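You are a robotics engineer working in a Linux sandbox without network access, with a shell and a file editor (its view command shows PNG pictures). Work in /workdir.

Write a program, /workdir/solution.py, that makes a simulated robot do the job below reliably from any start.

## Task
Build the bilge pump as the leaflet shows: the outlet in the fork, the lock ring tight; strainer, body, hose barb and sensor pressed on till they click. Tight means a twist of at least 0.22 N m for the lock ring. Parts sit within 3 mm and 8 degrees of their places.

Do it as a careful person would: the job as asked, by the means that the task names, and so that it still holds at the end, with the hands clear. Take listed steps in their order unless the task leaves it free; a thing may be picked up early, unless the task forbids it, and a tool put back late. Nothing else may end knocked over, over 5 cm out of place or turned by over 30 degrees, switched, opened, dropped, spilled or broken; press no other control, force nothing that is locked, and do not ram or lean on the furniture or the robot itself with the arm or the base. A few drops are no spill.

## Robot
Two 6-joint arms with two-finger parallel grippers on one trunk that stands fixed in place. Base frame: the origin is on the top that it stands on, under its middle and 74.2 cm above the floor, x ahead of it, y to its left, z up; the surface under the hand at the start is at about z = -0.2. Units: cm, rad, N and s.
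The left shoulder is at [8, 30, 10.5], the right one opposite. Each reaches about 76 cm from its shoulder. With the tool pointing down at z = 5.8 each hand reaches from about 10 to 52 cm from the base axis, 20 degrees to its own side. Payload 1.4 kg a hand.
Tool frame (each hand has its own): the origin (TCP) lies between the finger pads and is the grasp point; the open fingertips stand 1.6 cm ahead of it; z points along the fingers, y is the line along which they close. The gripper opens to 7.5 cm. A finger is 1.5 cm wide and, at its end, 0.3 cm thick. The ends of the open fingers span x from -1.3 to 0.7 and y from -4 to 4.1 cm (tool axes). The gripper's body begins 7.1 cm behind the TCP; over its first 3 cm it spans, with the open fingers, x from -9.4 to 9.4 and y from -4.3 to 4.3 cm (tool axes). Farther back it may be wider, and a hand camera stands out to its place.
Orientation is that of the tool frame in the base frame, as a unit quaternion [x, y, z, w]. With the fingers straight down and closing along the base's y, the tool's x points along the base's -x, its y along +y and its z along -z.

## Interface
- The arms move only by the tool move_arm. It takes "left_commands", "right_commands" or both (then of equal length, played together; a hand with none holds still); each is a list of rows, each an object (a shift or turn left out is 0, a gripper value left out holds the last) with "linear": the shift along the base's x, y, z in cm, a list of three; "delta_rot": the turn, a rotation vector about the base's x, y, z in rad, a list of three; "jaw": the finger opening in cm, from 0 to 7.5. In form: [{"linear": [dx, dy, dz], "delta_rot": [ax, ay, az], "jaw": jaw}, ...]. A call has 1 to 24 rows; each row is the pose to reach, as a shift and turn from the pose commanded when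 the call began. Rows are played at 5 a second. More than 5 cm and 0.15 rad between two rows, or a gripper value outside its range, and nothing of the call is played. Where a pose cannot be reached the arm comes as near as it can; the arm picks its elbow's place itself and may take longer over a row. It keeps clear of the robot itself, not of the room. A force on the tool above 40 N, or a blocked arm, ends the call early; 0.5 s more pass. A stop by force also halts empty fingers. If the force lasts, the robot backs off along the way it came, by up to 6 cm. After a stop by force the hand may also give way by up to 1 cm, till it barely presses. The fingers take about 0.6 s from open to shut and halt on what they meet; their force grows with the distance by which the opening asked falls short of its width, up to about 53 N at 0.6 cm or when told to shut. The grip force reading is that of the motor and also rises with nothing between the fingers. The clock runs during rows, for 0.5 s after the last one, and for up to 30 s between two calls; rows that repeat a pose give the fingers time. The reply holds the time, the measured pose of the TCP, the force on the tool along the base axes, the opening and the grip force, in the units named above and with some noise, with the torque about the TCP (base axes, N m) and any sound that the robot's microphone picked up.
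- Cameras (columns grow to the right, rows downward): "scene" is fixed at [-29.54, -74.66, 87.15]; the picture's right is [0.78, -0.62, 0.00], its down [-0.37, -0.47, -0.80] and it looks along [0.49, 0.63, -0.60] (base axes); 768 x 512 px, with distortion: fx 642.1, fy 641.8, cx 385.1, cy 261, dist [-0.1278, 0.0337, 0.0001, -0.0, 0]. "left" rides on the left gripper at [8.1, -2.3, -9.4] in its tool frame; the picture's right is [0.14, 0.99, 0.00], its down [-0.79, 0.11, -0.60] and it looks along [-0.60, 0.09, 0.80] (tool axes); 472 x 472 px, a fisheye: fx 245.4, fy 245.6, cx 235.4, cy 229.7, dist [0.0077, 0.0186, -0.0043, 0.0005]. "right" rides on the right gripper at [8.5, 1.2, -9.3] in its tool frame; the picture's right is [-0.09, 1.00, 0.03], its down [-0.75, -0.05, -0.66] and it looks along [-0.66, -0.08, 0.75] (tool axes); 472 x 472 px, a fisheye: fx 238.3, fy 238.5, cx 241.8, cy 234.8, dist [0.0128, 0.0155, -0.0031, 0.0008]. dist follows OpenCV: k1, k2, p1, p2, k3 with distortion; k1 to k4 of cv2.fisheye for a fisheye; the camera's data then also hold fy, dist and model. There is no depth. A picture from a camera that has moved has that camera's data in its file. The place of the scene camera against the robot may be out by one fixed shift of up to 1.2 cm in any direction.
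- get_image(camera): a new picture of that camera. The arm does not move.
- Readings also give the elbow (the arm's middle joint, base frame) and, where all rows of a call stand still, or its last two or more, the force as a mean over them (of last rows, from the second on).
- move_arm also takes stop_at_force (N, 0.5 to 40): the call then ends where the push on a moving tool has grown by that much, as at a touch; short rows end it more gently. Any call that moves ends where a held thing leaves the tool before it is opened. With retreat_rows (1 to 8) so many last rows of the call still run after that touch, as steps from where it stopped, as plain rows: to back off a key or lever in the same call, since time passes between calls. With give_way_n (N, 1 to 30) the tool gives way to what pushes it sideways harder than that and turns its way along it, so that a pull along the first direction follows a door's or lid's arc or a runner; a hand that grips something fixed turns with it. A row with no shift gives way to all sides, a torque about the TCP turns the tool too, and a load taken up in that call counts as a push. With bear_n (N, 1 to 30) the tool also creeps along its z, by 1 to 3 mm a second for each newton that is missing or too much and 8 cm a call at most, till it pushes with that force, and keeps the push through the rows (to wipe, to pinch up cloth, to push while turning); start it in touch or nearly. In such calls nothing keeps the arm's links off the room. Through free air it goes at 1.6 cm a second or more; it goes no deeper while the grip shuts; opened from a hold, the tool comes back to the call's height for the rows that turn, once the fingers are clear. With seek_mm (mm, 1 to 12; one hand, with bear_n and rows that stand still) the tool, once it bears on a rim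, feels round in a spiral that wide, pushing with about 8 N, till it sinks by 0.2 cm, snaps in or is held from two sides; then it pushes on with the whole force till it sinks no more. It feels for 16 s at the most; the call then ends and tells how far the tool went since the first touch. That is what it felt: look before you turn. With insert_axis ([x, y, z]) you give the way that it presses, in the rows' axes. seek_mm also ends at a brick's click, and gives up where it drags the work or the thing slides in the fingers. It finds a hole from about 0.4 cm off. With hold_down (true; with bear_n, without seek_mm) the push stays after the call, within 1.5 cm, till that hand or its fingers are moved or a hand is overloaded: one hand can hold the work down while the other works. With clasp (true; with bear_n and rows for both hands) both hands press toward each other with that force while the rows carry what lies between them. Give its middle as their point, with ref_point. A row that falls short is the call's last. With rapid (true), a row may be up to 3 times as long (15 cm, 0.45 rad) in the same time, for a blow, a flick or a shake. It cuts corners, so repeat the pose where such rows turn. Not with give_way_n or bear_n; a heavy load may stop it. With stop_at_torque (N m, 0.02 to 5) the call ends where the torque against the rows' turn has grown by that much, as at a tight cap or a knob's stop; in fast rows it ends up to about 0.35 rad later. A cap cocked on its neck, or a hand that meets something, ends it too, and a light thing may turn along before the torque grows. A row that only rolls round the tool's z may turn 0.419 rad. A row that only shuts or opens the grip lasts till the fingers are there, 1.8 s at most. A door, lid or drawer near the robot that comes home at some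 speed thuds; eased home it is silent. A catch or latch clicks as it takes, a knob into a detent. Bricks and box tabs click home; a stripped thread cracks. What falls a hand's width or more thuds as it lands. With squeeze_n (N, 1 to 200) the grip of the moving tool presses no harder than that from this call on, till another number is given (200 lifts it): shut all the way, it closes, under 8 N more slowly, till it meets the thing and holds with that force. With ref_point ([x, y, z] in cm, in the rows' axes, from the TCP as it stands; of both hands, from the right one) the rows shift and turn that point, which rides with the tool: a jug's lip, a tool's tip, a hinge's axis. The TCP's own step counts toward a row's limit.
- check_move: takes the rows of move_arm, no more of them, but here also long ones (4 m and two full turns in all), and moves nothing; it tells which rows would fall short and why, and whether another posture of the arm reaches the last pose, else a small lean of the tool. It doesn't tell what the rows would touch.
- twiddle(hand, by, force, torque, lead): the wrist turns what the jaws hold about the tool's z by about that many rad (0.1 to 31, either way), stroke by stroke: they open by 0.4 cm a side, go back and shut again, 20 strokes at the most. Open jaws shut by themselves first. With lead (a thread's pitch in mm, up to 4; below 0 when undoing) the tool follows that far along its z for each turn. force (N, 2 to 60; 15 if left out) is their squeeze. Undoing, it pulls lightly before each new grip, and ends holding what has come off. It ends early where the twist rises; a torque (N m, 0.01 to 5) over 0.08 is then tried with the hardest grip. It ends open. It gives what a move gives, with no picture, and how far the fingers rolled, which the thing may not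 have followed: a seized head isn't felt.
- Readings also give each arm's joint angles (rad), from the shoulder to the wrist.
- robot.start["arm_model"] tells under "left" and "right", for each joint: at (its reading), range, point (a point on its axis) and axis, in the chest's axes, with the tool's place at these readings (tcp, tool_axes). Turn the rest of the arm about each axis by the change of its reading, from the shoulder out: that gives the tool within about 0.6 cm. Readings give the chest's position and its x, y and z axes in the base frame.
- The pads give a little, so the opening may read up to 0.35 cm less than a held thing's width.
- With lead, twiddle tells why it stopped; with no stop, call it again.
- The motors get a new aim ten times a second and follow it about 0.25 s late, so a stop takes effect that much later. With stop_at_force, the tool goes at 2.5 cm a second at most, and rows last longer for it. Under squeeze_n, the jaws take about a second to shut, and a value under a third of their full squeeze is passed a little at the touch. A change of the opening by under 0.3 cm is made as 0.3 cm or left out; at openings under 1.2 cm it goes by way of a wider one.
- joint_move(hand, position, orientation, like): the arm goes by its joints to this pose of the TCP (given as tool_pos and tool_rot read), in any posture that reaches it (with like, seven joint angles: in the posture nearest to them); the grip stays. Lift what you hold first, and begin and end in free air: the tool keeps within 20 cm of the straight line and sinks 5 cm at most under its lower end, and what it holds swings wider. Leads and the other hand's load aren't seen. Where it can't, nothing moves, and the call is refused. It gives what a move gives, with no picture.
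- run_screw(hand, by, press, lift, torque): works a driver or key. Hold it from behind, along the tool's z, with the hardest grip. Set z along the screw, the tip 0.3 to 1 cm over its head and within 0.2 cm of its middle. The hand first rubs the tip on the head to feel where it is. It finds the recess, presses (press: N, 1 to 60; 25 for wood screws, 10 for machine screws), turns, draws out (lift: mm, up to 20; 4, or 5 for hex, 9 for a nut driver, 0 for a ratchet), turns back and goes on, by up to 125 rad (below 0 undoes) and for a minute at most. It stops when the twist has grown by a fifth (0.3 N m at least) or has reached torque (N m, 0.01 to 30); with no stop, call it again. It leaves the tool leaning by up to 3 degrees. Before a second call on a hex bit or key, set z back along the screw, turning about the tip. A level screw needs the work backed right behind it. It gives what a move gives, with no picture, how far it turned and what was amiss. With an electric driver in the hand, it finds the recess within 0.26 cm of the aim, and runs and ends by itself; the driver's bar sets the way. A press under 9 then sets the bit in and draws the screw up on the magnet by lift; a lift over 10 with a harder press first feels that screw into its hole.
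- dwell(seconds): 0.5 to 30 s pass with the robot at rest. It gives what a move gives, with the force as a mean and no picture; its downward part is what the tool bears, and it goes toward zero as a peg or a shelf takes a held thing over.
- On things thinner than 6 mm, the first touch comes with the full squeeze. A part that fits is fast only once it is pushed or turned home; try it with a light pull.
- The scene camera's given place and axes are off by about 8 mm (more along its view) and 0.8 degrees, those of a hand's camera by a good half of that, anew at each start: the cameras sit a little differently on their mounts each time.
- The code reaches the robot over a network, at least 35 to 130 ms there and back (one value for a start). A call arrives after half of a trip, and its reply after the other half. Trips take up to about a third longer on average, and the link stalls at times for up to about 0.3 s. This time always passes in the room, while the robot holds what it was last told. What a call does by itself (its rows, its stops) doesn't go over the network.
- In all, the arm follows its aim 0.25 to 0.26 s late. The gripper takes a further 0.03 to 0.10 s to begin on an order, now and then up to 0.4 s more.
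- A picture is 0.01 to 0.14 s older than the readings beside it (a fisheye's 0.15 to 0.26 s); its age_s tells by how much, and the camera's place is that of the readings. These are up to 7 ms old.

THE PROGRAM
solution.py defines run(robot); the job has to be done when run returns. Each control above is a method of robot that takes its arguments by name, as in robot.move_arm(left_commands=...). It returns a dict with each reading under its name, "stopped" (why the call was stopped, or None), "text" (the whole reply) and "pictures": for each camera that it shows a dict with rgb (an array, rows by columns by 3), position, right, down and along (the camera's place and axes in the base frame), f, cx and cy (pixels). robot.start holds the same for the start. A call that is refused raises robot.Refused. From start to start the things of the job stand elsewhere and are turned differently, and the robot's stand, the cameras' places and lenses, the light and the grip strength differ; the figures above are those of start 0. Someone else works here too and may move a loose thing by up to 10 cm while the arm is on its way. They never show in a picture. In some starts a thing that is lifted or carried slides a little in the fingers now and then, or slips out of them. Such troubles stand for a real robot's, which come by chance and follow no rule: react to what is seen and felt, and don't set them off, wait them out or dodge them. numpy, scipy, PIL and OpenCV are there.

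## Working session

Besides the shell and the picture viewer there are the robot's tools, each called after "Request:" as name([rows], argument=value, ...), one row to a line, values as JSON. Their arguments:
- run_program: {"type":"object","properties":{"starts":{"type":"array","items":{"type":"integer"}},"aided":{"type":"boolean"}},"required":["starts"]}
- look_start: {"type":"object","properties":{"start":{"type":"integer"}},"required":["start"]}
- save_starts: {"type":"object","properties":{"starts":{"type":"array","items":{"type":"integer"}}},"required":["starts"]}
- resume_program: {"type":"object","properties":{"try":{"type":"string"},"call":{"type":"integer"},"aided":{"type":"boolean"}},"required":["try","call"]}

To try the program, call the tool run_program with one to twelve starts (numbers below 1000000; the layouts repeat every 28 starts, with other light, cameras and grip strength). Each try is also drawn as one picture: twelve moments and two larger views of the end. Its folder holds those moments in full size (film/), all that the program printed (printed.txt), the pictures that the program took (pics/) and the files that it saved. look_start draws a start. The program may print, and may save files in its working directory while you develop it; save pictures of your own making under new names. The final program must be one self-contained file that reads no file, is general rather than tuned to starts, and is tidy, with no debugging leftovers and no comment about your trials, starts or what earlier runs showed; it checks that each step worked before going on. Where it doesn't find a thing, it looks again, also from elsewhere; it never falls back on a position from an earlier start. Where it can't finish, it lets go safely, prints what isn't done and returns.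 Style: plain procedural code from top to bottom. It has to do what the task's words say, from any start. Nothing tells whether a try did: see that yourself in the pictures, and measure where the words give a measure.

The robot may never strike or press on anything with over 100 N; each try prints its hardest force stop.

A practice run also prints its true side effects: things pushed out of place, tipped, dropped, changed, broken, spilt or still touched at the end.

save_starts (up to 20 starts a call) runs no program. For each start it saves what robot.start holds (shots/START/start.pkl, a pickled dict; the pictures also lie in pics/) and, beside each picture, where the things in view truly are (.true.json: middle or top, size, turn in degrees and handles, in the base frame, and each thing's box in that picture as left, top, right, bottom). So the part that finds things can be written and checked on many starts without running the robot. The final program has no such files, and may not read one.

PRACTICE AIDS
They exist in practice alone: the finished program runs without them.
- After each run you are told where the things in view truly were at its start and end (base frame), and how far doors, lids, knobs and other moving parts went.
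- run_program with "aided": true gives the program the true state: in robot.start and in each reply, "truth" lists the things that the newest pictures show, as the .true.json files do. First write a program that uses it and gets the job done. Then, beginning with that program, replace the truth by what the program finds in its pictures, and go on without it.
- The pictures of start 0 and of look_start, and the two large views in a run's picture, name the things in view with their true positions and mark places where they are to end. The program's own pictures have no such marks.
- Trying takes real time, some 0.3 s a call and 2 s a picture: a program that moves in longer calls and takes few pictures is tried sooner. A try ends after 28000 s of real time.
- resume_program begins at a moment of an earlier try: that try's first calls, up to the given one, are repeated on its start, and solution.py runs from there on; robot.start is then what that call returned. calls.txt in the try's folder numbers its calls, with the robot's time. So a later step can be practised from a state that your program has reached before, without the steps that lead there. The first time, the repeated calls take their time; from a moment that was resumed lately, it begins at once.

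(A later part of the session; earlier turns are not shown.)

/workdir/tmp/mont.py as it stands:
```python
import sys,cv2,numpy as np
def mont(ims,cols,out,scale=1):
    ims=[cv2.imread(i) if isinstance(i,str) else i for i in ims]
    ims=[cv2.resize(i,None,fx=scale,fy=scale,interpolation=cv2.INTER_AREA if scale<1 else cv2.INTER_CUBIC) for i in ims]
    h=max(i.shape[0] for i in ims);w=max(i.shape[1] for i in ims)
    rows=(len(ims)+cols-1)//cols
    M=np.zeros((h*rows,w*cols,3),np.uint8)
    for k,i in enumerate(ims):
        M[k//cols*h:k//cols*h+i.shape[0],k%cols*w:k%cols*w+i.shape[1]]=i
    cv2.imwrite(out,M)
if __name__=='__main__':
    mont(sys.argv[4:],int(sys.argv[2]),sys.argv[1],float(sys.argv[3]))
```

```bash
cd /workdir; R=runs/004_start0; ls $R $R/pics $R/film; cut -c1-600 $R/printed.txt | head -75; cat $R/calls.txt | cut -c1-200; grep -A3 '^GO' $R/printed.txt | cut -c1-70
```

```text
runs/004_start0:
calls.txt
film
film.png
pics
printed.txt
solution.py

runs/004_start0/film:
00_0s.png
01_0s.png
02_7s.png
03_7s.png
04_7s.png
05_13s.png
06_13s.png
07_18s.png
08_18s.png
09_18s.png
10_18s.png
11_18s.png

runs/004_start0/pics:
000_left.json
000_left.png
000_right.json
000_right.png
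000_scene.json
000_scene.png
002_left.json
002_left.png
004_left.json
004_left.png
006_left.json
006_left.png
009_left.json
009_left.png
011_left.json
011_left.png
013_left.json
013_left.png
015_left.json
015_left.png
018_left.json
018_left.png
020_left.json
020_left.png
022_left.json
022_left.png
024_left.json
024_left.png
027_left.json
027_left.png
[{'name': 'impeller', 'centre': [19.5, 14.2, 1.0], 'size': [3.3, 3.3, 2.5], 'yaw': 77.0, 'tilt': 0, 'foot_top_z': [-0.2, 2.3]}, {'name': 'seal ring', 'centre': [29.8, 26.7, 0.1], 'size': [5.0, 5.0, 0.6], 'yaw': 150.0, 'tilt': 0, 'foot_top_z': [-0.2, 0.4]}, {'name': 'motor cartridge', 'centre': [22.8, -1.3, 2.9], 'size': [5.0, 5.0, 6.1], 'yaw': -131.0, 'tilt': 0, 'foot_top_z': [-0.2, 5.9]}, {'name': 'strainer base', 'centre': [41.6, 6.8, 1.0], 'size': [5.8, 5.8, 2.5], 'yaw': -159.0, 'tilt': 0, 'foot_top_z': [-0.2, 2.3]}, {'name': 'pump body', 'centre': [43.1, 16.0, 2.7], 'size': [9.0, 5.0, 5.8]
['Refused', 'start']
GO left [52, 24, 4.5] [0.    0.976 0.    0.216] 0.9852192401885986 ['stopped', 'text', 'time_s', 'left_tool_pos', 'left_tool_rot', 'left_wrist_force', 'left_torque', 'left_gripper_width', 'left_gripper_force', 'left_joint angles', 'left_elbow', 'right_tool_pos', 'right_tool_rot', 'right_wrist_force', 'right_torque', 'right_gripper_width', 'right_gripper_force', 'right_joint angles', 'right_elbow', "left joints allow a turn about the tool's z of", 'chest position', 'chest axes', 'truth', 'pictures'] []
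time_s: 1.8
left_tool_pos: [52.03, 24.22, 5.22]
left_tool_rot: [0.002, 0.976, -0.005, 0.216]
left_wrist_force: [-2.4, 1.5, -0.2]
left_torque: [-0.04, 0.06, -0.12]
left_gripper_width: 7.5
left_gripper_force: 0.1
left_joint angles: [0.129, 0.532, 0.0, 1.454, 0.721, 1.616, 0.115]
left_elbow: [21.31, 28.01, 33.2]
right_tool_pos: [39.82, -29.47, 12.03]
right_tool_rot: [0.002, 1.0, 0.005, -0.011]
right_wrist_force: [-0.2, 0.4, 0.4]
right_torque: [-0.01, 0.01, 0.04]
right_gripper_width: 7.5
right_gripper_force: 0.0
right_joint angles: [0.009, 0.454, 0.0, 1.288, 1.421, 1.56, 0.012]
right_elbow: [19.6, -29.89, 34.19]
left joints allow a turn about the tool's z of: [2.269, -1.92]
chest position: [0.01, -0.01, 10.48]
chest axes: [[1.0, 0.0, 0.0], [0.0, 1.0, 0.0], [0.0, 0.0, 1.0]]
0.622671365737915 taken dict_keys(['stopped', 'text', 'taken', 'truth', 'pictures'])
GO left [52, 12, 4.5] [0.    0.976 0.    0.216] 0.9236066341400146 ['stopped', 'text', 'time_s', 'left_tool_pos', 'left_tool_rot', 'left_wrist_force', 'left_torque', 'left_gripper_width', 'left_gripper_force', 'left_joint angles', 'left_elbow', 'right_tool_pos', 'right_tool_rot', 'right_wrist_force', 'right_torque', 'right_gripper_width', 'right_gripper_force', 'right_joint angles', 'right_elbow', "left joints allow a turn about the tool's z of", 'chest position', 'chest axes', 'truth', 'pictures'] []
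time_s: 3.4
left_tool_pos: [51.87, 12.04, 4.98]
left_tool_rot: [0.002, 0.976, -0.006, 0.218]
left_wrist_force: [-8.4, 4.2, -2.9]
left_torque: [-0.04, -0.06, -0.09]
left_gripper_width: 7.5
left_gripper_force: 0.0
left_joint angles: [0.393, 0.663, 0.0, 1.251, 0.812, 1.723, 0.358]
left_elbow: [22.9, 23.0, 31.3]
right_tool_pos: [39.82, -29.46, 12.03]
right_tool_rot: [0.002, 1.0, 0.005, -0.011]
right_wrist_force: [0.3, -0.3, -0.7]
right_torque: [-0.02, -0.02, -0.03]
right_gripper_width: 7.5
right_gripper_force: 0.1
right_joint angles: [0.009, 0.454, 0.0, 1.288, 1.421, 1.56, 0.012]
right_elbow: [19.6, -29.89, 34.19]
left joints allow a turn about the tool's z of: [2.443, -1.745]
chest position: [0.01, -0.01, 10.48]
chest axes: [[1.0, 0.0, 0.0], [0.0, 1.0, 0.0], [0.0, 0.0, 1.0]]
0.5860195159912109 taken dict_keys(['stopped', 'text', 'taken', 'truth', 'pictures'])
GO left [52, 0, 4.5] [0.    0.976 0.    0.216] 0.9138853549957275 ['stopped', 'text', 'time_s', 'left_tool_pos', 'left_tool_rot', 'left_wrist_force', 'left_torque', 'left_gripper_width', 'left_gripper_force', 'left_joint angles', 'left_elbow', 'right_tool_pos', 'right_tool_rot', 'right_wrist_force', 'right_torque', 'right_gripper_width', 'right_gripper_force', 'right_joint angles', 'right_elbow', "left joints allow a turn about the tool's z of", 'chest position', 'chest axes', 'truth', 'pictures'] []
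time_s: 5.0
left_tool_pos: [52.17, -0.02, 5.61]
left_tool_rot: [-0.001, 0.975, -0.01, 0.224]
left_wrist_force: [-7.5, 5.3, -1.6]
left_torque: [-0.06, -0.04, -0.07]
left_gripper_width: 7.5
left_gripper_force: 0.1
left_joint angles: [0.606, 1.03, 0.0, 0.572, 1.148, 1.805, 0.56]
left_elbow: [26.3, 15.97, 24.09]
right_tool_pos: [39.82, -29.46, 12.03]
right_tool_rot: [0.001, 1.0, 0.005, -0.011]
right_wrist_force: [-0.3, -0.8, -0.8]
right_torque: [0.01, 0.01, 0.01]
right_gripper_width: 7.5
right_gripper_force: 0.0
right_joint angles: [0.009, 0.454, 0.0, 1.288, 1.421, 1.56, 0.012]
right_elbow: [19.6, -29.89, 34.19]
left joints allow a turn about the tool's z of: [2.618, -1.396]
chest position: [0.01, -0.01, 10.48]
chest axes: [[1.0, 0.0, 0.0], [0.0, 1.0, 0.0], [0.0, 0.0, 1.0]]
0.6302978992462158 taken dict_keys(['stopped', 'text', 'taken', 'truth', 'pictures'])
GO left [52, 0, 12] [0.    0.887 0.    0.462] 0.8903932571411133 ['stopped', 'text', 'time_s', 'left_tool_pos', 'left_tool_rot', 'left_wrist_force', 'left_torque', 'left_gripper_width', 'left_gripper_force', 'left_joint angles', 'left_elbow', 'right_tool_pos', 'right_tool_rot', 'right_wrist_force', 'right_torque', 'right_gripper_width', 'right_gripper_force', 'right_joint angles', 'right_elbow', "left joints allow a turn about the tool's z of", 'chest position', 'chest axes', 'truth', 'pictures'] []
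time_s: 6.5
left_tool_pos: [52.07, -0.03, 11.38]
left_tool_rot: [-0.002, 0.891, -0.002, 0.454]
left_wrist_force: [1.5, -0.8, 0.4]
left_torque: [-0.01, 0.03, 0.03]
left_gripper_width: 7.5
1 1.8 s move_arm
2 1.8 s get_image
3 3.4 s move_arm
4 3.4 s get_image
5 5.0 s move_arm
6 5.0 s get_image
7 6.5 s move_arm
8 6.6 s get_image
9 8.2 s move_arm
10 8.2 s get_image
11 9.8 s move_arm
12 9.8 s get_image
13 11.2 s move_arm
14 11.2 s get_image
15 12.8 s move_arm
16 12.8 s get_image
17 14.3 s move_arm
18 14.4 s get_image
19 15.1 s move_arm
20 15.2 s get_image
21 16.7 s move_arm
22 16.8 s get_image
23 18.3 s move_arm
24 18.4 s get_image
25 18.4 s check_move
GO left [52, 24, 4.5] [0.    0.976 0.    0.216] 0.9852192401885986 ['s
time_s: 1.8
left_tool_pos: [52.03, 24.22, 5.22]
left_tool_rot: [0.002, 0.976, -0.005, 0.216]
--
GO left [52, 12, 4.5] [0.    0.976 0.    0.216] 0.9236066341400146 ['s
time_s: 3.4
left_tool_pos: [51.87, 12.04, 4.98]
left_tool_rot: [0.002, 0.976, -0.006, 0.218]
--
GO left [52, 0, 4.5] [0.    0.976 0.    0.216] 0.9138853549957275 ['st
time_s: 5.0
left_tool_pos: [52.17, -0.02, 5.61]
left_tool_rot: [-0.001, 0.975, -0.01, 0.224]
--
GO left [52, 0, 12] [0.    0.887 0.    0.462] 0.8903932571411133 ['sto
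time_s: 6.5
left_tool_pos: [52.07, -0.03, 11.38]
left_tool_rot: [-0.002, 0.891, -0.002, 0.454]
--
GO left [52, 12, 12] [0.    0.887 0.    0.462] 0.8426189422607422 ['st
time_s: 8.2
left_tool_pos: [52.04, 11.88, 11.5]
left_tool_rot: [-0.002, 0.89, 0.002, 0.456]
--
GO left [52, 24, 12] [0.    0.887 0.    0.462] 0.8852102756500244 ['st
time_s: 9.8
left_tool_pos: [51.91, 23.94, 11.62]
left_tool_rot: [-0.004, 0.891, 0.0, 0.454]
--
GO left [57, 24, 22] [0.    0.887 0.    0.462] 0.7723832130432129 ['st
time_s: 11.2
left_tool_pos: [56.91, 23.84, 22.15]
left_tool_rot: [-0.004, 0.885, -0.003, 0.465]
--
GO left [57, 12, 22] [0.    0.887 0.    0.462] 0.8706555366516113 ['st
time_s: 12.8
left_tool_pos: [57.1, 12.03, 22.3]
left_tool_rot: [0.002, 0.886, -0.003, 0.464]
--
GO left [57, 0, 22] [0.    0.887 0.    0.462] 0.8685998916625977 ['sto
time_s: 14.3
left_tool_pos: [56.98, 0.29, 23.28]
left_tool_rot: [-0.002, 0.882, -0.007, 0.471]
--
GO left [61, 0, 31] [0.    0.887 0.    0.462] 0.4134397506713867 ['sto
time_s: 15.1
left_tool_pos: [57.02, 0.18, 22.65]
left_tool_rot: [0.0, 0.885, -0.005, 0.466]
--
GO left [61, 12, 31] [0.    0.887 0.    0.462] 0.8048863410949707 ['st
time_s: 16.7
left_tool_pos: [57.08, 11.97, 21.5]
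left_tool_rot: [-0.004, 0.889, 0.004, 0.457]
--
GO left [61, 24, 31] [0.    0.887 0.    0.462] 0.8416833877563477 ['st
time_s: 18.3
left_tool_pos: [56.87, 23.91, 21.52]
left_tool_rot: [-0.005, 0.891, 0.002, 0.454]
```

View /workdir/runs/004_start0/film.png

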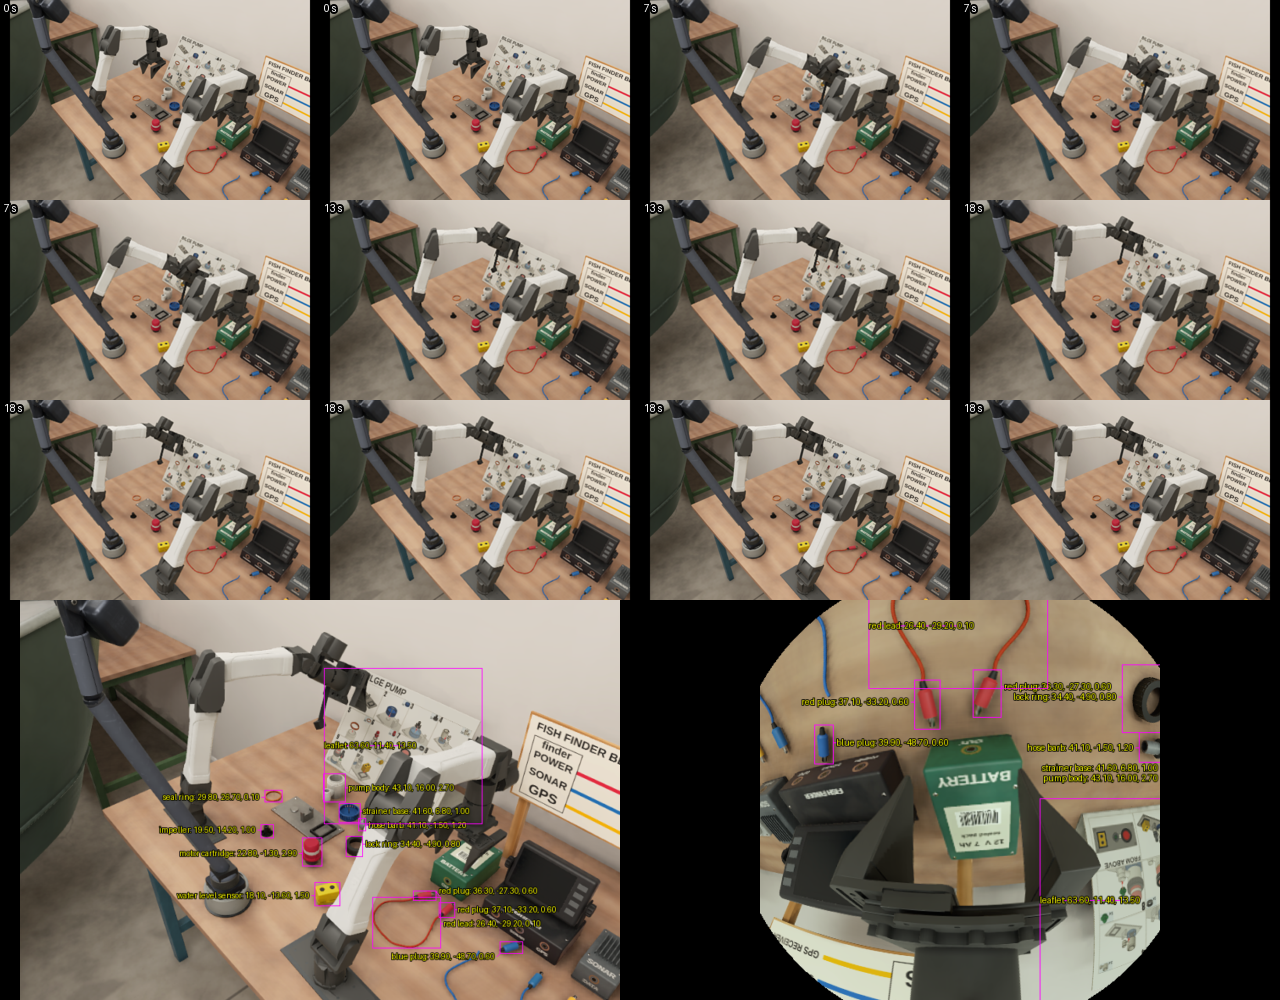

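```bash
cd /workdir; R=runs/004_start0; grep -A24 'GO left \[61, 0, 31' $R/printed.txt | cut -c1-500; python3 - <<'E'
import sys;sys.path.insert(0,'tmp')
from mont import *
R='runs/004_start0/pics/'
mont([cv2.imread(R+'%03d_left.png'%i)[::-1,::-1] for i in (15,18,20,13,11,9,2,4,6)],3,'tmp/m1.png',1.35)
E
```

```text
GO left [61, 0, 31] [0.    0.887 0.    0.462] 0.4134397506713867 ['stopped', 'text', 'time_s', 'left_tool_pos', 'left_tool_rot', 'left_wrist_force', 'left_torque', 'left_gripper_width', 'left_gripper_force', 'left_joint angles', 'left_elbow', 'left hand out of reach, approached as far as the arm can', 'right_tool_pos', 'right_tool_rot', 'right_wrist_force', 'right_torque', 'right_gripper_width', 'right_gripper_force', 'right_joint angles', 'right_elbow', "left joints allow a turn about the tool'
time_s: 15.1
left_tool_pos: [57.02, 0.18, 22.65]
left_tool_rot: [0.0, 0.885, -0.005, 0.466]
left_wrist_force: [-1.6, 2.1, -0.4]
left_torque: [-0.03, -0.02, -0.03]
left_gripper_width: 7.5
left_gripper_force: 0.1
left_joint angles: [0.641, 0.906, 0.0, 0.333, 1.035, 2.079, 0.4]
left_elbow: [24.29, 16.41, 26.81]
left hand out of reach, approached as far as the arm can: row 1 (row 1: the arm can't take that pose from this posture; short by 2.5 cm and 0.0 rad)
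right_tool_pos: [39.82, -29.46, 12.03]
right_tool_rot: [0.001, 1.0, 0.005, -0.011]
right_wrist_force: [0.6, -0.6, -0.7]
right_torque: [-0.01, 0.0, 0.02]
right_gripper_width: 7.5
right_gripper_force: 0.1
right_joint angles: [0.009, 0.454, 0.0, 1.288, 1.421, 1.56, 0.012]
right_elbow: [19.6, -29.89, 34.19]
left joints allow a turn about the tool's z of: [0.0, -1.571]
chest position: [0.01, -0.01, 10.48]
chest axes: [[1.0, 0.0, 0.0], [0.0, 1.0, 0.0], [0.0, 0.0, 1.0]]
GO left [61, 12, 31] [0.    0.887 0.    0.462] 0.8048863410949707 ['stopped', 'text', 'time_s', 'left_tool_pos', 'left_tool_rot', 'left_wrist_force', 'left_torque', 'left_gripper_width', 'left_gripper_force', 'left_joint angles', 'left_elbow', 'right_tool_pos', 'right_tool_rot', 'right_wrist_force', 'right_torque', 'right_gripper_width', 'right_gripper_force', 'right_joint angles', 'right_elbow', "left joints allow a turn about the tool's z of", 'chest position', 'chest axes', 'truth', 'pictures
time_s: 16.7
left_tool_pos: [57.08, 11.97, 21.5]
```

View /workdir/tmp/m1.png

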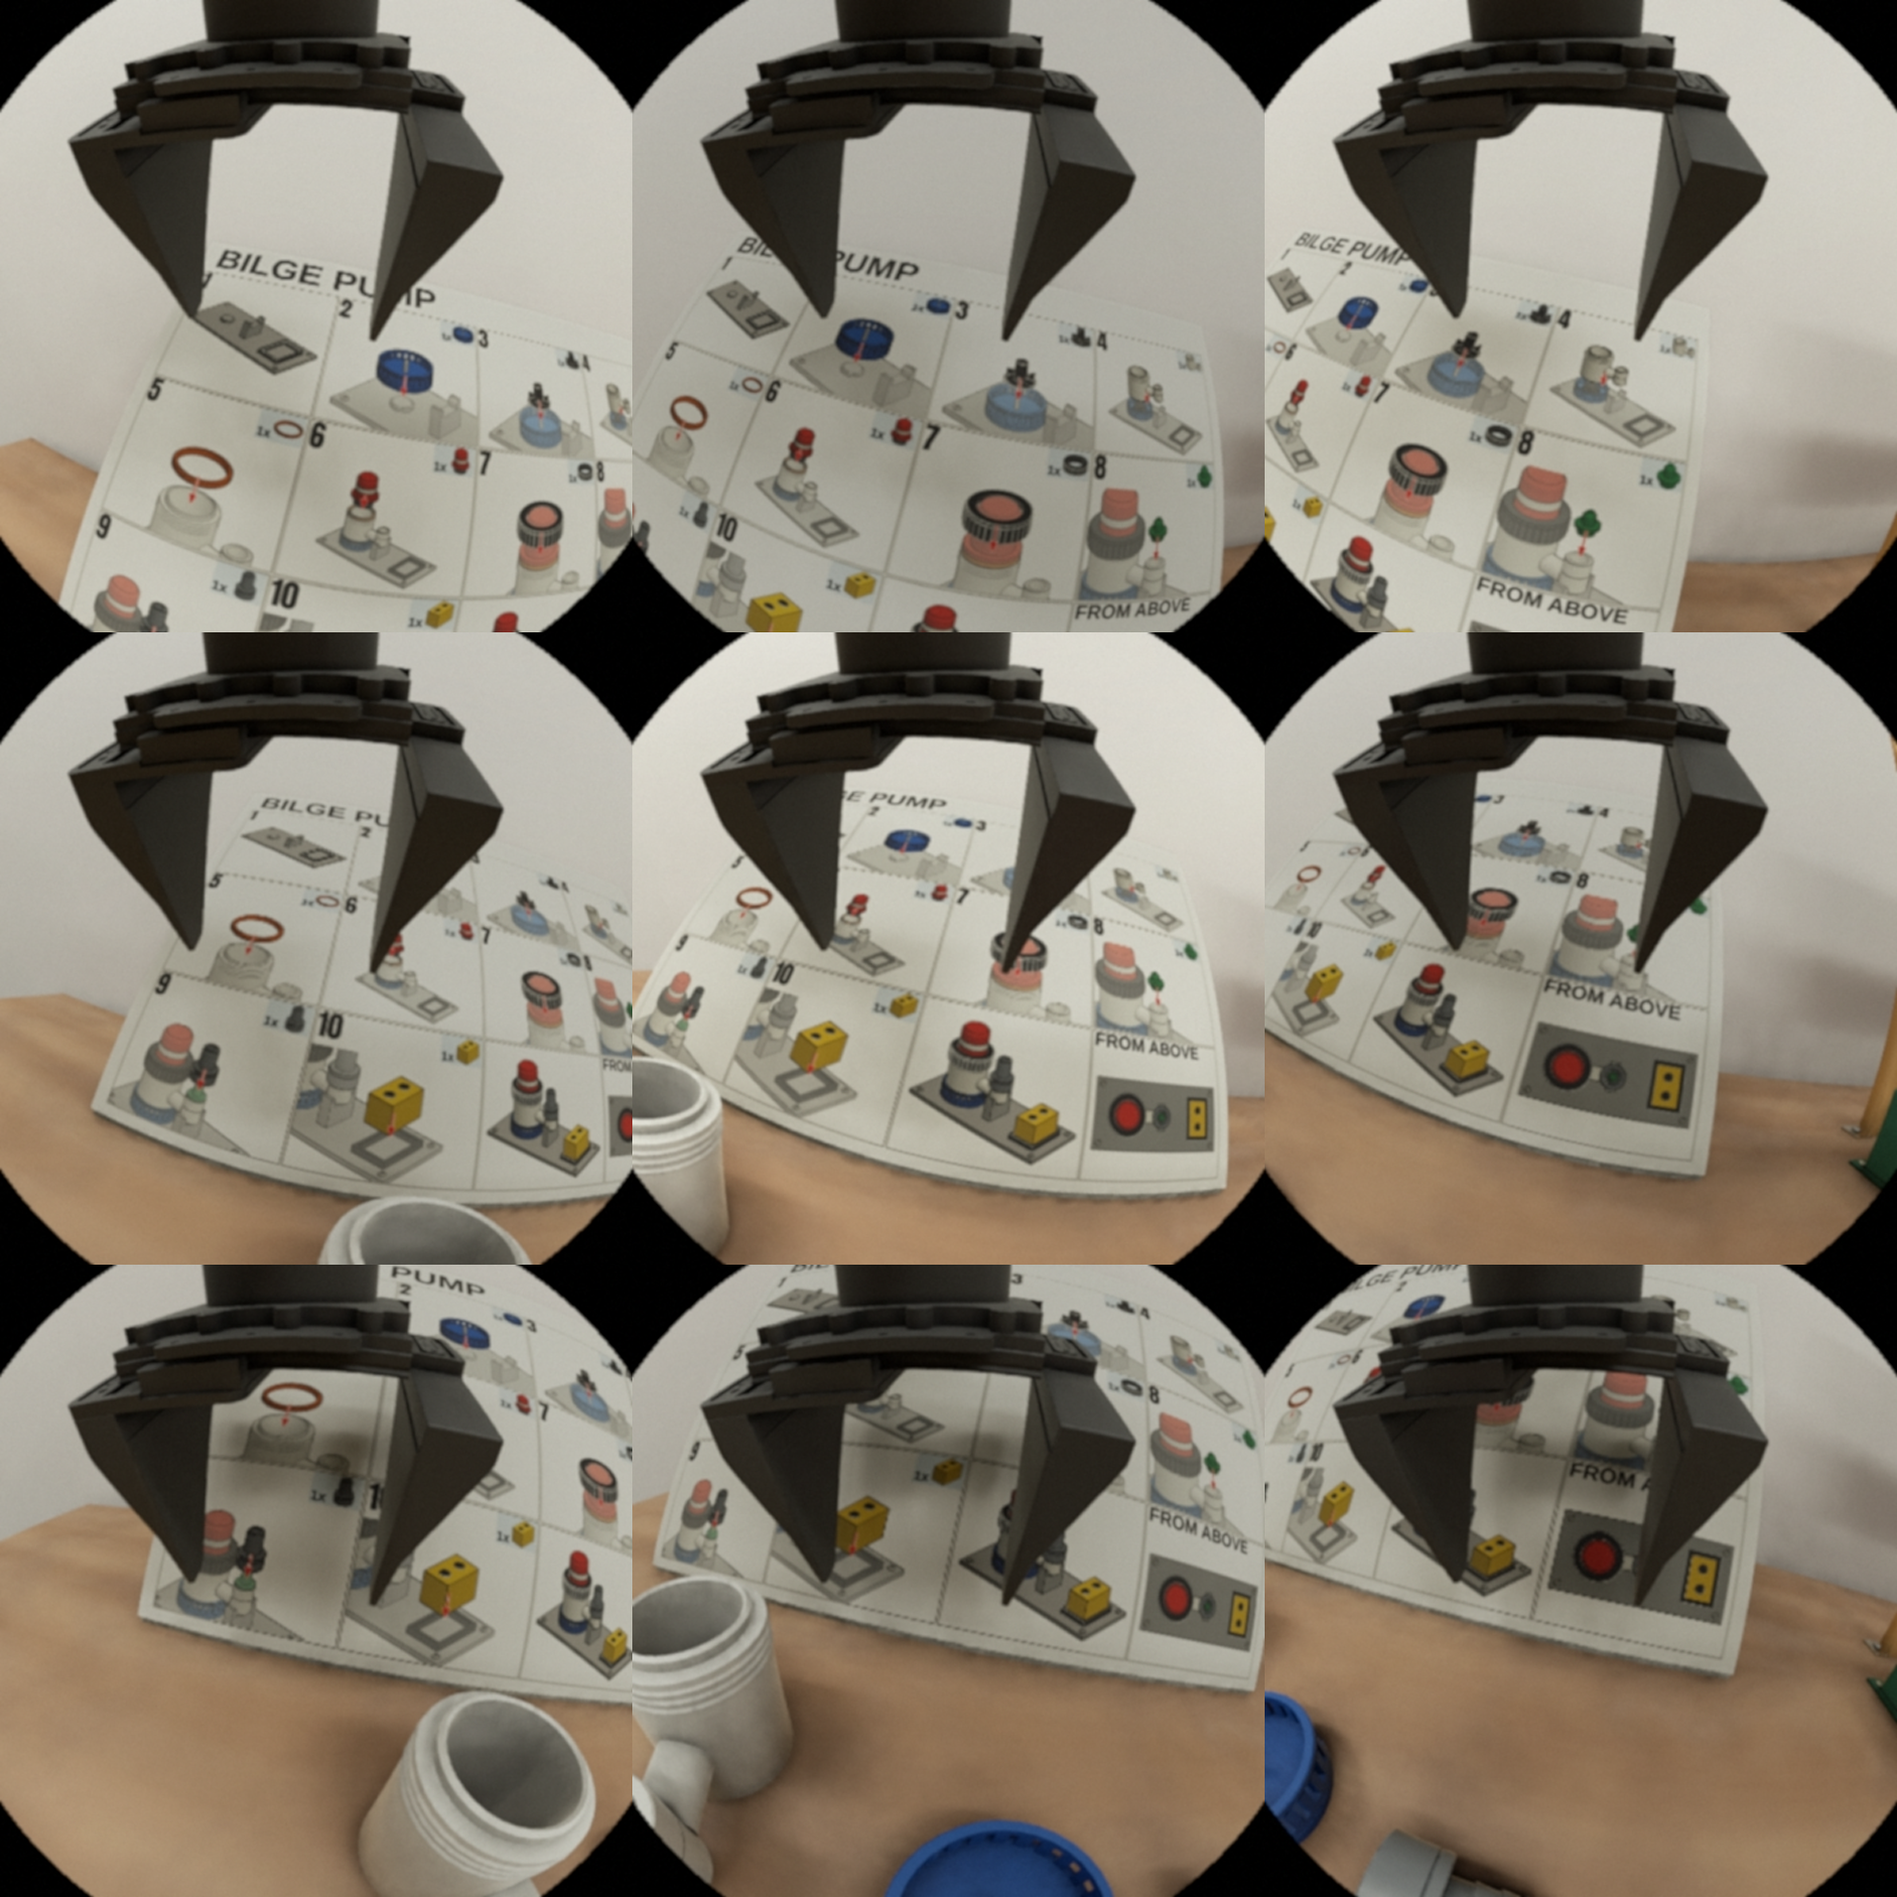

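```bash
cd /workdir; mkdir -p dev
cat > dev/kin.py <<'E'
import numpy as np, cv2, pickle
from scipy.spatial.transform import Rotation as Ro
def rot(v): return cv2.Rodrigues(np.asarray(v,float))[0]
def rotvec(R): return Ro.from_matrix(R).as_rotvec()
def pose(R,p):
    T=np.eye(4);T[:3,:3]=R;T[:3,3]=p;return T
def inv(T): return pose(T[:3,:3].T,-T[:3,:3].T@T[:3,3])
DOWN=np.diag([-1.,1,-1])
J6=[0,1,3,4,5,6]
def model(st,h):
    m=st['arm_model'][h];c=np.array(st['chest position'])
    U,_,V=np.linalg.svd(np.array(m['tool_axes']).T)
    ax=np.array(m['axis'])[J6]
    return dict(at=np.array(m['at'])[J6],range=np.array(m['range'])[J6],point=np.array(m['point'])[J6]+c,axis=ax/np.linalg.norm(ax,axis=1)[:,None],tool=pose(U@V,np.array(m['tcp'])+c))
def fk(m,q):
    T=np.eye(4);A=[];P=[]
    for i in range(6):
        A.append(T[:3,:3]@m['axis'][i]);P.append(T[:3,:3]@m['point'][i]+T[:3,3])
        R=rot(m['axis'][i]*(q[i]-m['at'][i]));T=T@pose(R,m['point'][i]-R@m['point'][i])
    T=T@m['tool'];A=np.array(A);P=np.array(P)
    return T,np.vstack([np.cross(A,T[:3,3]-P).T,A.T])
def ik(m,G,q=None):
    if q is None:
        q=m['at'].copy();d=G[:3,3]-m['point'][0];q[0]+=np.arctan2(d[1],d[0])*m['axis'][0][2]
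    for _ in range(60):
        T,J=fk(m,q);e=np.r_[G[:3,3]-T[:3,3],20*rotvec(G[:3,:3]@T[:3,:3].T)]
        if np.linalg.norm(e)<1e-3:return q
        J[3:]*=20;d=np.linalg.solve(J.T@J+0.5*np.eye(6),J.T@e);q=q+d*min(1,.4/np.abs(d).max())
    return None
def margin(m,q):
    return -1 if q is None else min((q-m['range'][:,0]).min(),(m['range'][:,1]-q).min())
E
python3 - <<'E'
import sys;sys.path.insert(0,'/workdir/dev')
from kin import *
st=pickle.load(open('/workdir/shots/0/start.pkl','rb'));m=model(st,'left')
for yaw,tilt in((0,0),(90,0),(0,15),(0,-30)):
  print('yaw',yaw,'tilt fwd',tilt,' r=',list(range(8,62,4)))
  for z in (1,4,8,12,14,16,18,20,24,28):
    print('%3d'%z,' '.join('%5.2f'%margin(m,ik(m,pose(rot([0,-np.radians(tilt),0])@rot([0,0,np.radians(yaw)])@DOWN,[6+r,30,z]))) for r in range(8,62,4)))
for s in range(0,12):
    st=pickle.load(open(f'/workdir/shots/{s}/start.pkl','rb'))
    o=[]
    for h in('left','right'):
        p=st['pictures'][h];C=pose(np.array([p['right'],p['down'],p['along']]).T,p['position']);T=model(st,h)['tool'];X=inv(T)@C
        o+=[X[:3,3].round(1),X[:3,2].round(2),p['f'],p['rgb'].shape[:2]]
    print(s,*o)
E
```

```text
yaw 0 tilt fwd 0  r= [8, 12, 16, 20, 24, 28, 32, 36, 40, 44, 48, 52, 56, 60]
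  1  0.38  0.49  0.61  0.69  0.68  0.65  0.59  0.51  0.41  0.25 -1.00 -1.00 -1.00 -1.00
  4  0.39  0.48  0.54  0.56  0.56  0.53  0.48  0.41  0.30  0.13 -1.00 -1.00 -1.00 -1.00
  8  0.22  0.31  0.37  0.39  0.40  0.38  0.33  0.26  0.14 -0.09 -1.00 -1.00 -1.00 -1.00
 12  0.06  0.15  0.20  0.23  0.24  0.22  0.17  0.10 -0.04 -1.00 -1.00 -1.00 -1.00 -1.00
 14 -0.01  0.07  0.12  0.15  0.16  0.14  0.09  0.01 -0.16 -1.00 -1.00 -1.00 -1.00 -1.00
 16 -0.08 -0.00  0.05  0.07  0.08  0.06  0.01 -0.09 -1.00 -1.00 -1.00 -1.00 -1.00 -1.00
 18 -0.15 -0.08 -0.03 -0.00 -0.00 -0.03 -0.08 -0.20 -1.00 -1.00 -1.00 -1.00 -1.00 -1.00
 20 -0.22 -0.15 -0.11 -0.08 -0.09 -0.12 -0.18 -0.35 -1.00 -1.00 -1.00 -1.00 -1.00 -1.00
 24 -0.36 -0.30 -0.27 -0.25 -0.27 -0.32 -0.45 -1.00 -1.00 -1.00 -1.00 -1.00 -1.00 -1.00
 28 -0.51 -0.47 -0.44 -0.44 -0.49 -0.66 -1.00 -1.00 -1.00 -1.00 -1.00 -1.00 -1.00 -1.00
yaw 90 tilt fwd 0  r= [8, 12, 16, 20, 24, 28, 32, 36, 40, 44, 48, 52, 56, 60]
  1  0.31  0.39  0.49  0.62  0.67  0.65  0.63  0.59  0.52  0.41  0.26 -1.00 -1.00 -1.00
  4  0.27  0.40  0.49  0.54  0.56  0.56  0.53  0.48  0.41  0.31  0.14 -1.00 -1.00 -1.00
  8  0.12  0.23  0.31  0.37  0.39  0.40  0.38  0.33  0.26  0.15 -0.07 -1.00 -1.00 -1.00
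 12 -0.02  0.07  0.15  0.20  0.23  0.24  0.22  0.18  0.10 -0.03 -1.00 -1.00 -1.00 -1.00
 14 -0.09  0.00  0.07  0.13  0.15  0.16  0.14  0.09  0.01 -0.15 -1.00 -1.00 -1.00 -1.00
 16 -0.16 -0.07 -0.00  0.05  0.07  0.08  0.06  0.01 -0.08 -0.34 -1.00 -1.00 -1.00 -1.00
 18 -0.22 -0.14 -0.07 -0.03 -0.00 -0.00 -0.03 -0.08 -0.19 -1.00 -1.00 -1.00 -1.00 -1.00
 20 -0.29 -0.21 -0.15 -0.11 -0.08 -0.09 -0.11 -0.18 -0.34 -1.00 -1.00 -1.00 -1.00 -1.00
 24 -0.42 -0.35 -0.30 -0.27 -0.25 -0.26 -0.31 -0.45 -1.00 -1.00 -1.00 -1.00 -1.00 -1.00
 28 -0.56 -0.51 -0.46 -0.44 -0.44 -0.49 -0.64 -1.00 -1.00 -1.00 -1.00 -1.00 -1.00 -1.00
yaw 0 tilt fwd 15  r= [8, 12, 16, 20, 24, 28, 32, 36, 40, 44, 48, 52, 56, 60]
  1  0.28  0.34  0.43  0.55  0.68  0.83  0.92  0.87  0.81  0.72  0.60  0.40 -1.00 -1.00
  4  0.39  0.45  0.53  0.64  0.76  0.81  0.80  0.76  0.70  0.62  0.49  0.24 -1.00 -1.00
  8  0.25  0.40  0.51  0.58  0.63  0.65  0.64  0.61  0.55  0.47  0.32 -1.00 -1.00 -1.00
 12  0.13  0.25  0.35  0.42  0.47  0.49  0.48  0.45  0.40  0.30  0.09 -1.00 -1.00 -1.00
 14  0.07  0.18  0.28  0.35  0.39  0.41  0.40  0.37  0.31  0.20 -1.00 -1.00 -1.00 -1.00
 16  0.01  0.12  0.21  0.27  0.31  0.33  0.32  0.29  0.22  0.09 -1.00 -1.00 -1.00 -1.00
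 18 -0.05  0.05  0.13  0.19  0.23  0.25  0.24  0.20  0.12 -0.07 -1.00 -1.00 -1.00 -1.00
 20 -0.11 -0.02  0.06  0.12  0.15  0.17  0.15  0.11  0.01 -1.00 -1.00 -1.00 -1.00 -1.00
 24 -0.24 -0.15 -0.08 -0.04 -0.01 -0.01 -0.03 -0.11 -1.00 -1.00 -1.00 -1.00 -1.00 -1.00
 28 -0.37 -0.30 -0.24 -0.21 -0.19 -0.21 -0.29 -1.00 -1.00 -1.00 -1.00 -1.00 -1.00 -1.00
yaw 0 tilt fwd -30  r= [8, 12, 16, 20, 24, 28, 32, 36, 40, 44, 48, 52, 56, 60]
  1  0.42  0.39  0.34  0.27  0.18  0.08 -0.06 -0.30 -1.00 -1.00 -1.00 -1.00 -1.00 -1.00
  4  0.28  0.26  0.22  0.16  0.08 -0.02 -0.16 -0.44 -1.00 -1.00 -1.00 -1.00 -1.00 -1.00
  8  0.10  0.09  0.07  0.02 -0.05 -0.15 -0.30 -1.00 -1.00 -1.00 -1.00 -1.00 -1.00 -1.00
 12 -0.07 -0.07 -0.09 -0.13 -0.20 -0.30 -0.48 -1.00 -1.00 -1.00 -1.00 -1.00 -1.00 -1.00
 14 -0.16 -0.15 -0.17 -0.21 -0.28 -0.38 -0.59 -1.00 -1.00 -1.00 -1.00 -1.00 -1.00 -1.00
 16 -0.24 -0.23 -0.24 -0.29 -0.36 -0.47 -1.00 -1.00 -1.00 -1.00 -1.00 -1.00 -1.00 -1.00
 18 -0.32 -0.31 -0.32 -0.36 -0.44 -0.57 -1.00 -1.00 -1.00 -1.00 -1.00 -1.00 -1.00 -1.00
 20 -0.40 -0.39 -0.40 -0.45 -0.53 -0.69 -1.00 -1.00 -1.00 -1.00 -1.00 -1.00 -1.00 -1.00
 24 -0.55 -0.55 -0.57 -0.62 -0.74 -1.00 -1.00 -1.00 -1.00 -1.00 -1.00 -1.00 -1.00 -1.00
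 28 -0.72 -0.72 -0.75 -0.84 -1.00 -1.00 -1.00 -1.00 -1.00 -1.00 -1.00 -1.00 -1.00 -1.00
0 [ 8.2 -2.3 -9.4] [-0.6   0.09  0.8 ] 245.4 (472, 472) [ 8.7  1.2 -9.3] [-0.66 -0.08  0.75] 238.3 (472, 472)
1 [ 8.3 -1.3 -9.2] [-0.61  0.09  0.79] 218.8 (472, 472) [ 8.5  1.3 -9.4] [-0.65 -0.2   0.74] 233.3 (472, 472)
2 [ 8.5 -2.2 -9.4] [-0.63  0.16  0.76] 228.6 (472, 472) [ 8.   1.1 -9.2] [-0.68 -0.12  0.73] 223.7 (472, 472)
3 [ 8.3 -1.6 -9.3] [-0.67  0.15  0.72] 239.6 (472, 472) [ 7.9  1.5 -9.3] [-0.61 -0.16  0.78] 217.2 (472, 472)
4 [ 8.2 -2.2 -9.4] [-0.63  0.08  0.77] 220.1 (472, 472) [ 7.6  2.1 -9.2] [-0.62 -0.07  0.78] 225.8 (472, 472)
5 [ 8.1 -1.6 -9.1] [-0.62  0.09  0.78] 220.0 (472, 472) [ 8.5  1.9 -9.6] [-0.69 -0.19  0.69] 241.9 (472, 472)
6 [ 8.3 -1.4 -9.6] [-0.61  0.08  0.79] 229.7 (472, 472) [ 8.   0.9 -9.2] [-0.69 -0.2   0.69] 227.4 (472, 472)
7 [ 7.9 -1.4 -9.2] [-0.58  0.12  0.81] 212.2 (472, 472) [ 7.6  1.6 -9.1] [-0.68 -0.13  0.72] 214.6 (472, 472)
8 [ 7.7 -1.2 -9.1] [-0.7   0.13  0.71] 231.8 (472, 472) [ 7.7  2.1 -9.2] [-0.71 -0.09  0.7 ] 238.1 (472, 472)
9 [ 8.3 -2.  -9.4] [-0.69  0.11  0.72] 238.4 (472, 472) [ 8.4  1.6 -9.6] [-0.62 -0.2   0.76] 232.6 (472, 472)
10 [ 7.9 -2.2 -9.4] [-0.66  0.09  0.74] 229.4 (472, 472) [ 8.7  1.1 -9.4] [-0.69 -0.17  0.7 ] 226.3 (472, 472)
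11 [ 8.5 -1.3 -9.3] [-0.62  0.14  0.77] 221.5 (472, 472) [ 8.7  1.6 -9.5] [-0.66 -0.12  0.75] 216.4 (472, 472)
```

```bash
cd /workdir; cat > dev/ex_base.py <<'E'
import time,os
LOG=[]
class G: pass
g=G()
def begin(robot):
    g.robot=robot;st=robot.start;g.last=st
    g.m={h:model(st,h) for h in('left','right')}
    g.cmd={h:tool(h) for h in g.m}
    LOG.append(('start',{k:v for k,v in st.items()}))
def tool(h): return pose(Ro.from_quat(g.last[h+'_tool_rot']).as_matrix(),g.last[h+'_tool_pos'])
def go(h,T,jaw=None,v=3,w=.12,hold=1,**kw):
    T0=g.cmd[h]; d=T[:3,3]-T0[:3,3]; rv=rotvec(T[:3,:3]@T0[:3,:3].T)
    n=int(max(np.linalg.norm(d)/v,np.linalg.norm(rv)/w))+1
    if n+hold>24:
        go(h,pose(rot(rv/2)@T0[:3,:3],T0[:3,3]+d/2),jaw,v,w,0,**kw);return go(h,T,jaw,v,w,hold,**kw)
    rows=[{'linear':list(d*min(n,i+1)/n),'delta_rot':list(rv*min(n,i+1)/n)} for i in range(n+hold)]
    if jaw is not None:
        for r in rows:r['jaw']=jaw
    r=g.robot.move_arm(**{h+'_commands':rows},**kw)
    g.cmd[h]=T.copy();g.last=r
    LOG.append(('move',h,T.copy(),r))
    if r['stopped'] or any('reach' in k for k in r):
        print('!!',r['stopped'],[(k,r[k]) for k in r if 'reach' in k]);g.cmd[h]=tool(h)
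    return r
def pic(h,tag=''):
    r=g.robot.get_image(camera=h);p=r['pictures'][h]
    LOG.append(('pic',h,tag,p,g.last,r.get('truth')));return p
def save(): pickle.dump(LOG,open('log.pkl','wb'))
def facing(h,p,yaw=0,tilt=0):
    d=np.array(p)-g.m[h]['point'][0];a=np.arctan2(d[1],d[0])+np.radians(yaw)
    return rot([0,0,a])@rot([0,-np.radians(tilt),0])@DOWN
E
cat > dev/ex1.py <<'E'
def run(robot):
    begin(robot);print(os.getcwd(),os.path.exists('/workdir/dev'))
    th={t['name']:np.array(t['centre']) for t in robot.start['truth']}
    th['boss']=np.array([32.5,10,0]);th['fork']=np.array([33,4,1]);th['cradle']=np.array([33,-2,0])
    for h,names in (('left',['pump body','water level sensor','impeller','motor cartridge','lock ring','non-return insert','boss','fork','cradle']),('right',['hose barb','strainer base','seal ring','cradle','fork'])):
        home=g.cmd[h].copy()
        for n in names:
            c=th[n]
            for yaw,tilt,z,ahead in((-70,0,8.5,3),(0,0,8.5,6),(0,30,9.5,-1),(70,20,9,0)):
                R=facing(h,c,yaw,tilt);f=-R[:,0]*[1,1,0];f/=np.linalg.norm(f)
                T=pose(R,np.r_[c[:2],z]+f*ahead)
                if margin(g.m[h],ik(g.m[h],T))<.05: print('skip',n,yaw);continue
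                go(h,T,hold=2);pic(h,n)
        go(h,home)
    save()
E
cat dev/kin.py dev/ex_base.py dev/ex1.py > solution.py
```

```text
(no output)
```

Request:
run_program(starts=[1,29], aided=true)

```text
start 1: the program ran to its end; ended at 169 s after 101 calls; force stops 0; side effects: none; picture: runs/005_start1/film.png
truly, at the start (base frame, cm): impeller middle [18.8, 18.7, 0.8], turned -162.0 degrees; seal ring middle [45.7, -5.0, -0.2], turned 97.0 degrees; motor cartridge middle [15.3, 11.7, 2.7], turned 146.0 degrees; non-return insert middle [43.6, 10.3, 0.7], turned -164.0 degrees; strainer base middle [10.1, -13.2, 0.8], turned 144.0 degrees; pump body middle [40.2, 24.6, 2.5], turned 105.0 degrees; lock ring middle [22.4, 2.5, 0.5], turned -47.0 degrees; hose barb middle [26.7, -17.7, 1.0], turned 165.0 degrees; water level sensor middle [28.6, 16.7, 1.3], turned -144.0 degrees; red plug middle [31.2, -37.8, 0.3], turned -141.0 degrees; red plug middle [35.6, -44.3, 0.3], turned -101.0 degrees; red lead middle [24.2, -37.8, -0.2]; blue plug middle [34.8, -58.2, 0.3], turned -95.0 degrees; leaflet middle [63.6, 3.2, 13.4], turned -82.0 degrees
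truly, at the end (base frame, cm): impeller middle [18.8, 18.7, 0.8], turned -162.0 degrees; seal ring middle [45.7, -5.0, -0.2], turned 97.0 degrees; motor cartridge middle [15.3, 11.7, 2.7], turned 146.0 degrees; non-return insert middle [43.6, 10.3, 0.7], turned -164.0 degrees; strainer base middle [10.1, -13.2, 0.8], turned 144.0 degrees; pump body middle [46.5, 24.7, 2.5], turned 94.0 degrees; lock ring middle [22.4, 2.5, 0.5], turned -47.0 degrees; hose barb middle [26.7, -17.7, 1.0], turned 165.0 degrees; water level sensor middle [28.6, 16.7, 1.3], turned -144.0 degrees; red plug middle [31.2, -37.8, 0.3], turned -141.0 degrees; red plug middle [35.6, -44.3, 0.3], turned -101.0 degrees; red lead middle [24.2, -37.8, -0.2]; blue plug middle [34.8, -58.2, 0.3], turned -95.0 degrees; leaflet middle [63.6, 3.2, 13.4], turned -82.0 degrees
/workdir/runs/005_start1 True
!! None [('left hand out of reach, approached as far as the arm can', "row 4 (row 4: the arm would meet the robot's body; short by 0.3 cm and 0.035 rad)")]
skip non-return insert 0
skip fork 0
skip cradle 0
!! None [('right hand out of reach, approached as far as the arm can', "row 5 (row 5: the arm would meet the robot's body; short by 1.6 cm and 0.122 rad)")]
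!! None [('right hand out of reach, approached as far as the arm can', "row 1 (row 1: the arm would meet the robot's body; short by 0.1 cm and 0.105 rad)")]
skip seal ring -70
skip seal ring 0
skip cradle 0
skip fork -70
skip fork 0

start 29: the program ran to its end; ended at 170 s after 101 calls; force stops 0; side effects: none; picture: runs/005_start29/film.png
truly, at the start (base frame, cm): impeller middle [18.8, 18.7, 0.8], turned -162.0 degrees; seal ring middle [45.7, -5.0, -0.2], turned 97.0 degrees; motor cartridge middle [15.3, 11.7, 2.7], turned 146.0 degrees; non-return insert middle [43.6, 10.3, 0.7], turned -164.0 degrees; strainer base middle [10.1, -13.2, 0.8], turned 144.0 degrees; pump body middle [40.2, 24.6, 2.5], turned 105.0 degrees; lock ring middle [22.4, 2.5, 0.5], turned -47.0 degrees; hose barb middle [26.7, -17.7, 1.0], turned 165.0 degrees; water level sensor middle [28.6, 16.7, 1.3], turned -144.0 degrees; red plug middle [31.2, -37.8, 0.3], turned -141.0 degrees; red plug middle [35.6, -44.3, 0.3], turned -101.0 degrees; red lead middle [24.2, -37.8, -0.2]; blue plug middle [34.8, -58.2, 0.3], turned -95.0 degrees; leaflet middle [63.6, 3.2, 13.4], turned -82.0 degrees
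truly, at the end (base frame, cm): impeller middle [18.8, 18.7, 0.8], turned -162.0 degrees; seal ring middle [45.7, -5.0, -0.2], turned 97.0 degrees; motor cartridge middle [15.3, 11.7, 2.7], turned 146.0 degrees; non-return insert middle [43.6, 10.3, 0.7], turned -164.0 degrees; strainer base middle [10.1, -13.2, 0.8], turned 144.0 degrees; pump body middle [40.2, 24.6, 2.5], turned 105.0 degrees; lock ring middle [22.4, 2.5, 0.5], turned -47.0 degrees; hose barb middle [26.7, -17.7, 1.0], turned 165.0 degrees; water level sensor middle [28.6, 16.7, 1.3], turned -144.0 degrees; red plug middle [31.2, -37.8, 0.3], turned -141.0 degrees; red plug middle [35.6, -44.3, 0.3], turned -101.0 degrees; red lead middle [24.2, -37.8, -0.2]; blue plug middle [34.8, -58.2, 0.3], turned -95.0 degrees; leaflet middle [63.6, 3.2, 13.4], turned -82.0 degrees
/workdir/runs/005_start29 True
!! None [('left hand out of reach, approached as far as the arm can', "row 5 (row 5: the arm would meet the robot's body; short by 1.7 cm and 0.122 rad)")]
skip non-return insert 0
skip fork 0
skip cradle 0
!! None [('right hand out of reach, approached as far as the arm can', "row 5 (row 5: the arm would meet the robot's body; short by 1.6 cm and 0.122 rad)")]
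!! None [('right hand out of reach, approached as far as the arm can', "row 1 (row 1: the arm would meet the robot's body; short by 0.1 cm and 0.105 rad)")]
skip seal ring -70
skip seal ring 0
skip cradle 0
skip fork -70
skip fork 0
```

```bash
cd /workdir; ls runs runs/*1/
```

```text
runs:
002_start1
004_start0
005_start1
005_start29

runs/002_start1/:
pics

runs/005_start1/:
calls.txt
film
film.png
log.pkl
pics
printed.txt
solution.py
```

```bash
cd /workdir; python3 - <<'E'
import sys;sys.path.insert(0,'tmp')
from mont import *
import pickle
L=pickle.load(open('runs/005_start29/log.pkl','rb'))
P=[l for l in L if l[0]=='pic']
print([(i,p[1][0],p[2]) for i,p in enumerate(P)])
print([l[3]['time_s'] for l in L if l[0]=='move'])
def im(i):
    a=np.ascontiguousarray(P[i][3]['rgb'][::-1,::-1,::-1]);cv2.putText(a,str(i),(5,25),0,.8,(255,255,255),2);return a
mont([im(i) for i in range(16)],4,'tmp/m1.png',1)
mont([im(i) for i in range(16,32)],4,'tmp/m2.png',1)
mont([im(i) for i in range(32,len(P))],4,'tmp/m3.png',1)
L=pickle.load(open('runs/005_start1/log.pkl','rb'))
for l in L[:14]:
    if l[0]=='move':print(l[3]['left_tool_pos'],[t['centre'] for t in l[3]['truth'] if t['name']=='pump body'])
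E
```

```text
[(0, 'l', 'pump body'), (1, 'l', 'pump body'), (2, 'l', 'pump body'), (3, 'l', 'pump body'), (4, 'l', 'water level sensor'), (5, 'l', 'water level sensor'), (6, 'l', 'water level sensor'), (7, 'l', 'water level sensor'), (8, 'l', 'impeller'), (9, 'l', 'impeller'), (10, 'l', 'impeller'), (11, 'l', 'impeller'), (12, 'l', 'motor cartridge'), (13, 'l', 'motor cartridge'), (14, 'l', 'motor cartridge'), (15, 'l', 'motor cartridge'), (16, 'l', 'lock ring'), (17, 'l', 'lock ring'), (18, 'l', 'lock ring'), (19, 'l', 'lock ring'), (20, 'l', 'non-return insert'), (21, 'l', 'non-return insert'), (22, 'l', 'non-return insert'), (23, 'l', 'boss'), (24, 'l', 'boss'), (25, 'l', 'boss'), (26, 'l', 'boss'), (27, 'l', 'fork'), (28, 'l', 'fork'), (29, 'l', 'fork'), (30, 'l', 'cradle'), (31, 'l', 'cradle'), (32, 'l', 'cradle'), (33, 'r', 'hose barb'), (34, 'r', 'hose barb'), (35, 'r', 'hose barb'), (36, 'r', 'hose barb'), (37, 'r', 'strainer base'), (38, 'r', 'strainer base'), (39, 'r', 'strainer base'), (40, 'r', 'strainer base'), (41, 'r', 'seal ring'), (42, 'r', 'seal ring'), (43, 'r', 'cradle'), (44, 'r', 'cradle'), (45, 'r', 'cradle'), (46, 'r', 'fork'), (47, 'r', 'fork')]
[3.4, 6.6, 8.6, 11.9, 14.9, 18.3, 21.5, 23.5, 26.7, 29.8, 33.2, 36.4, 38.0, 41.2, 44.4, 47.8, 51.0, 53.0, 56.2, 61.2, 64.5, 66.5, 69.7, 74.0, 77.2, 80.4, 85.8, 89.0, 91.0, 94.3, 99.7, 102.9, 106.2, 111.6, 114.8, 118.0, 121.0, 123.2, 126.4, 128.4, 131.7, 135.5, 138.7, 140.3, 141.1, 144.5, 147.7, 152.5, 155.8, 159.0, 162.0, 165.2, 169.7]
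[40.59, 21.66, 8.1] [[46.5, 24.7, 2.5]]
[46.21, 23.36, 8.84] [[46.5, 24.7, 2.5]]
[39.17, 24.58, 9.38] [[46.5, 24.7, 2.5]]
[40.14, 24.47, 9.02] [[46.5, 24.7, 2.5]]
[34.21, 19.48, 8.67] [[46.5, 24.7, 2.5]]
[28.62, 13.5, 8.33] [[46.5, 24.7, 2.5]]
[33.84, 13.68, 8.5] [[46.5, 24.7, 2.5]]
```

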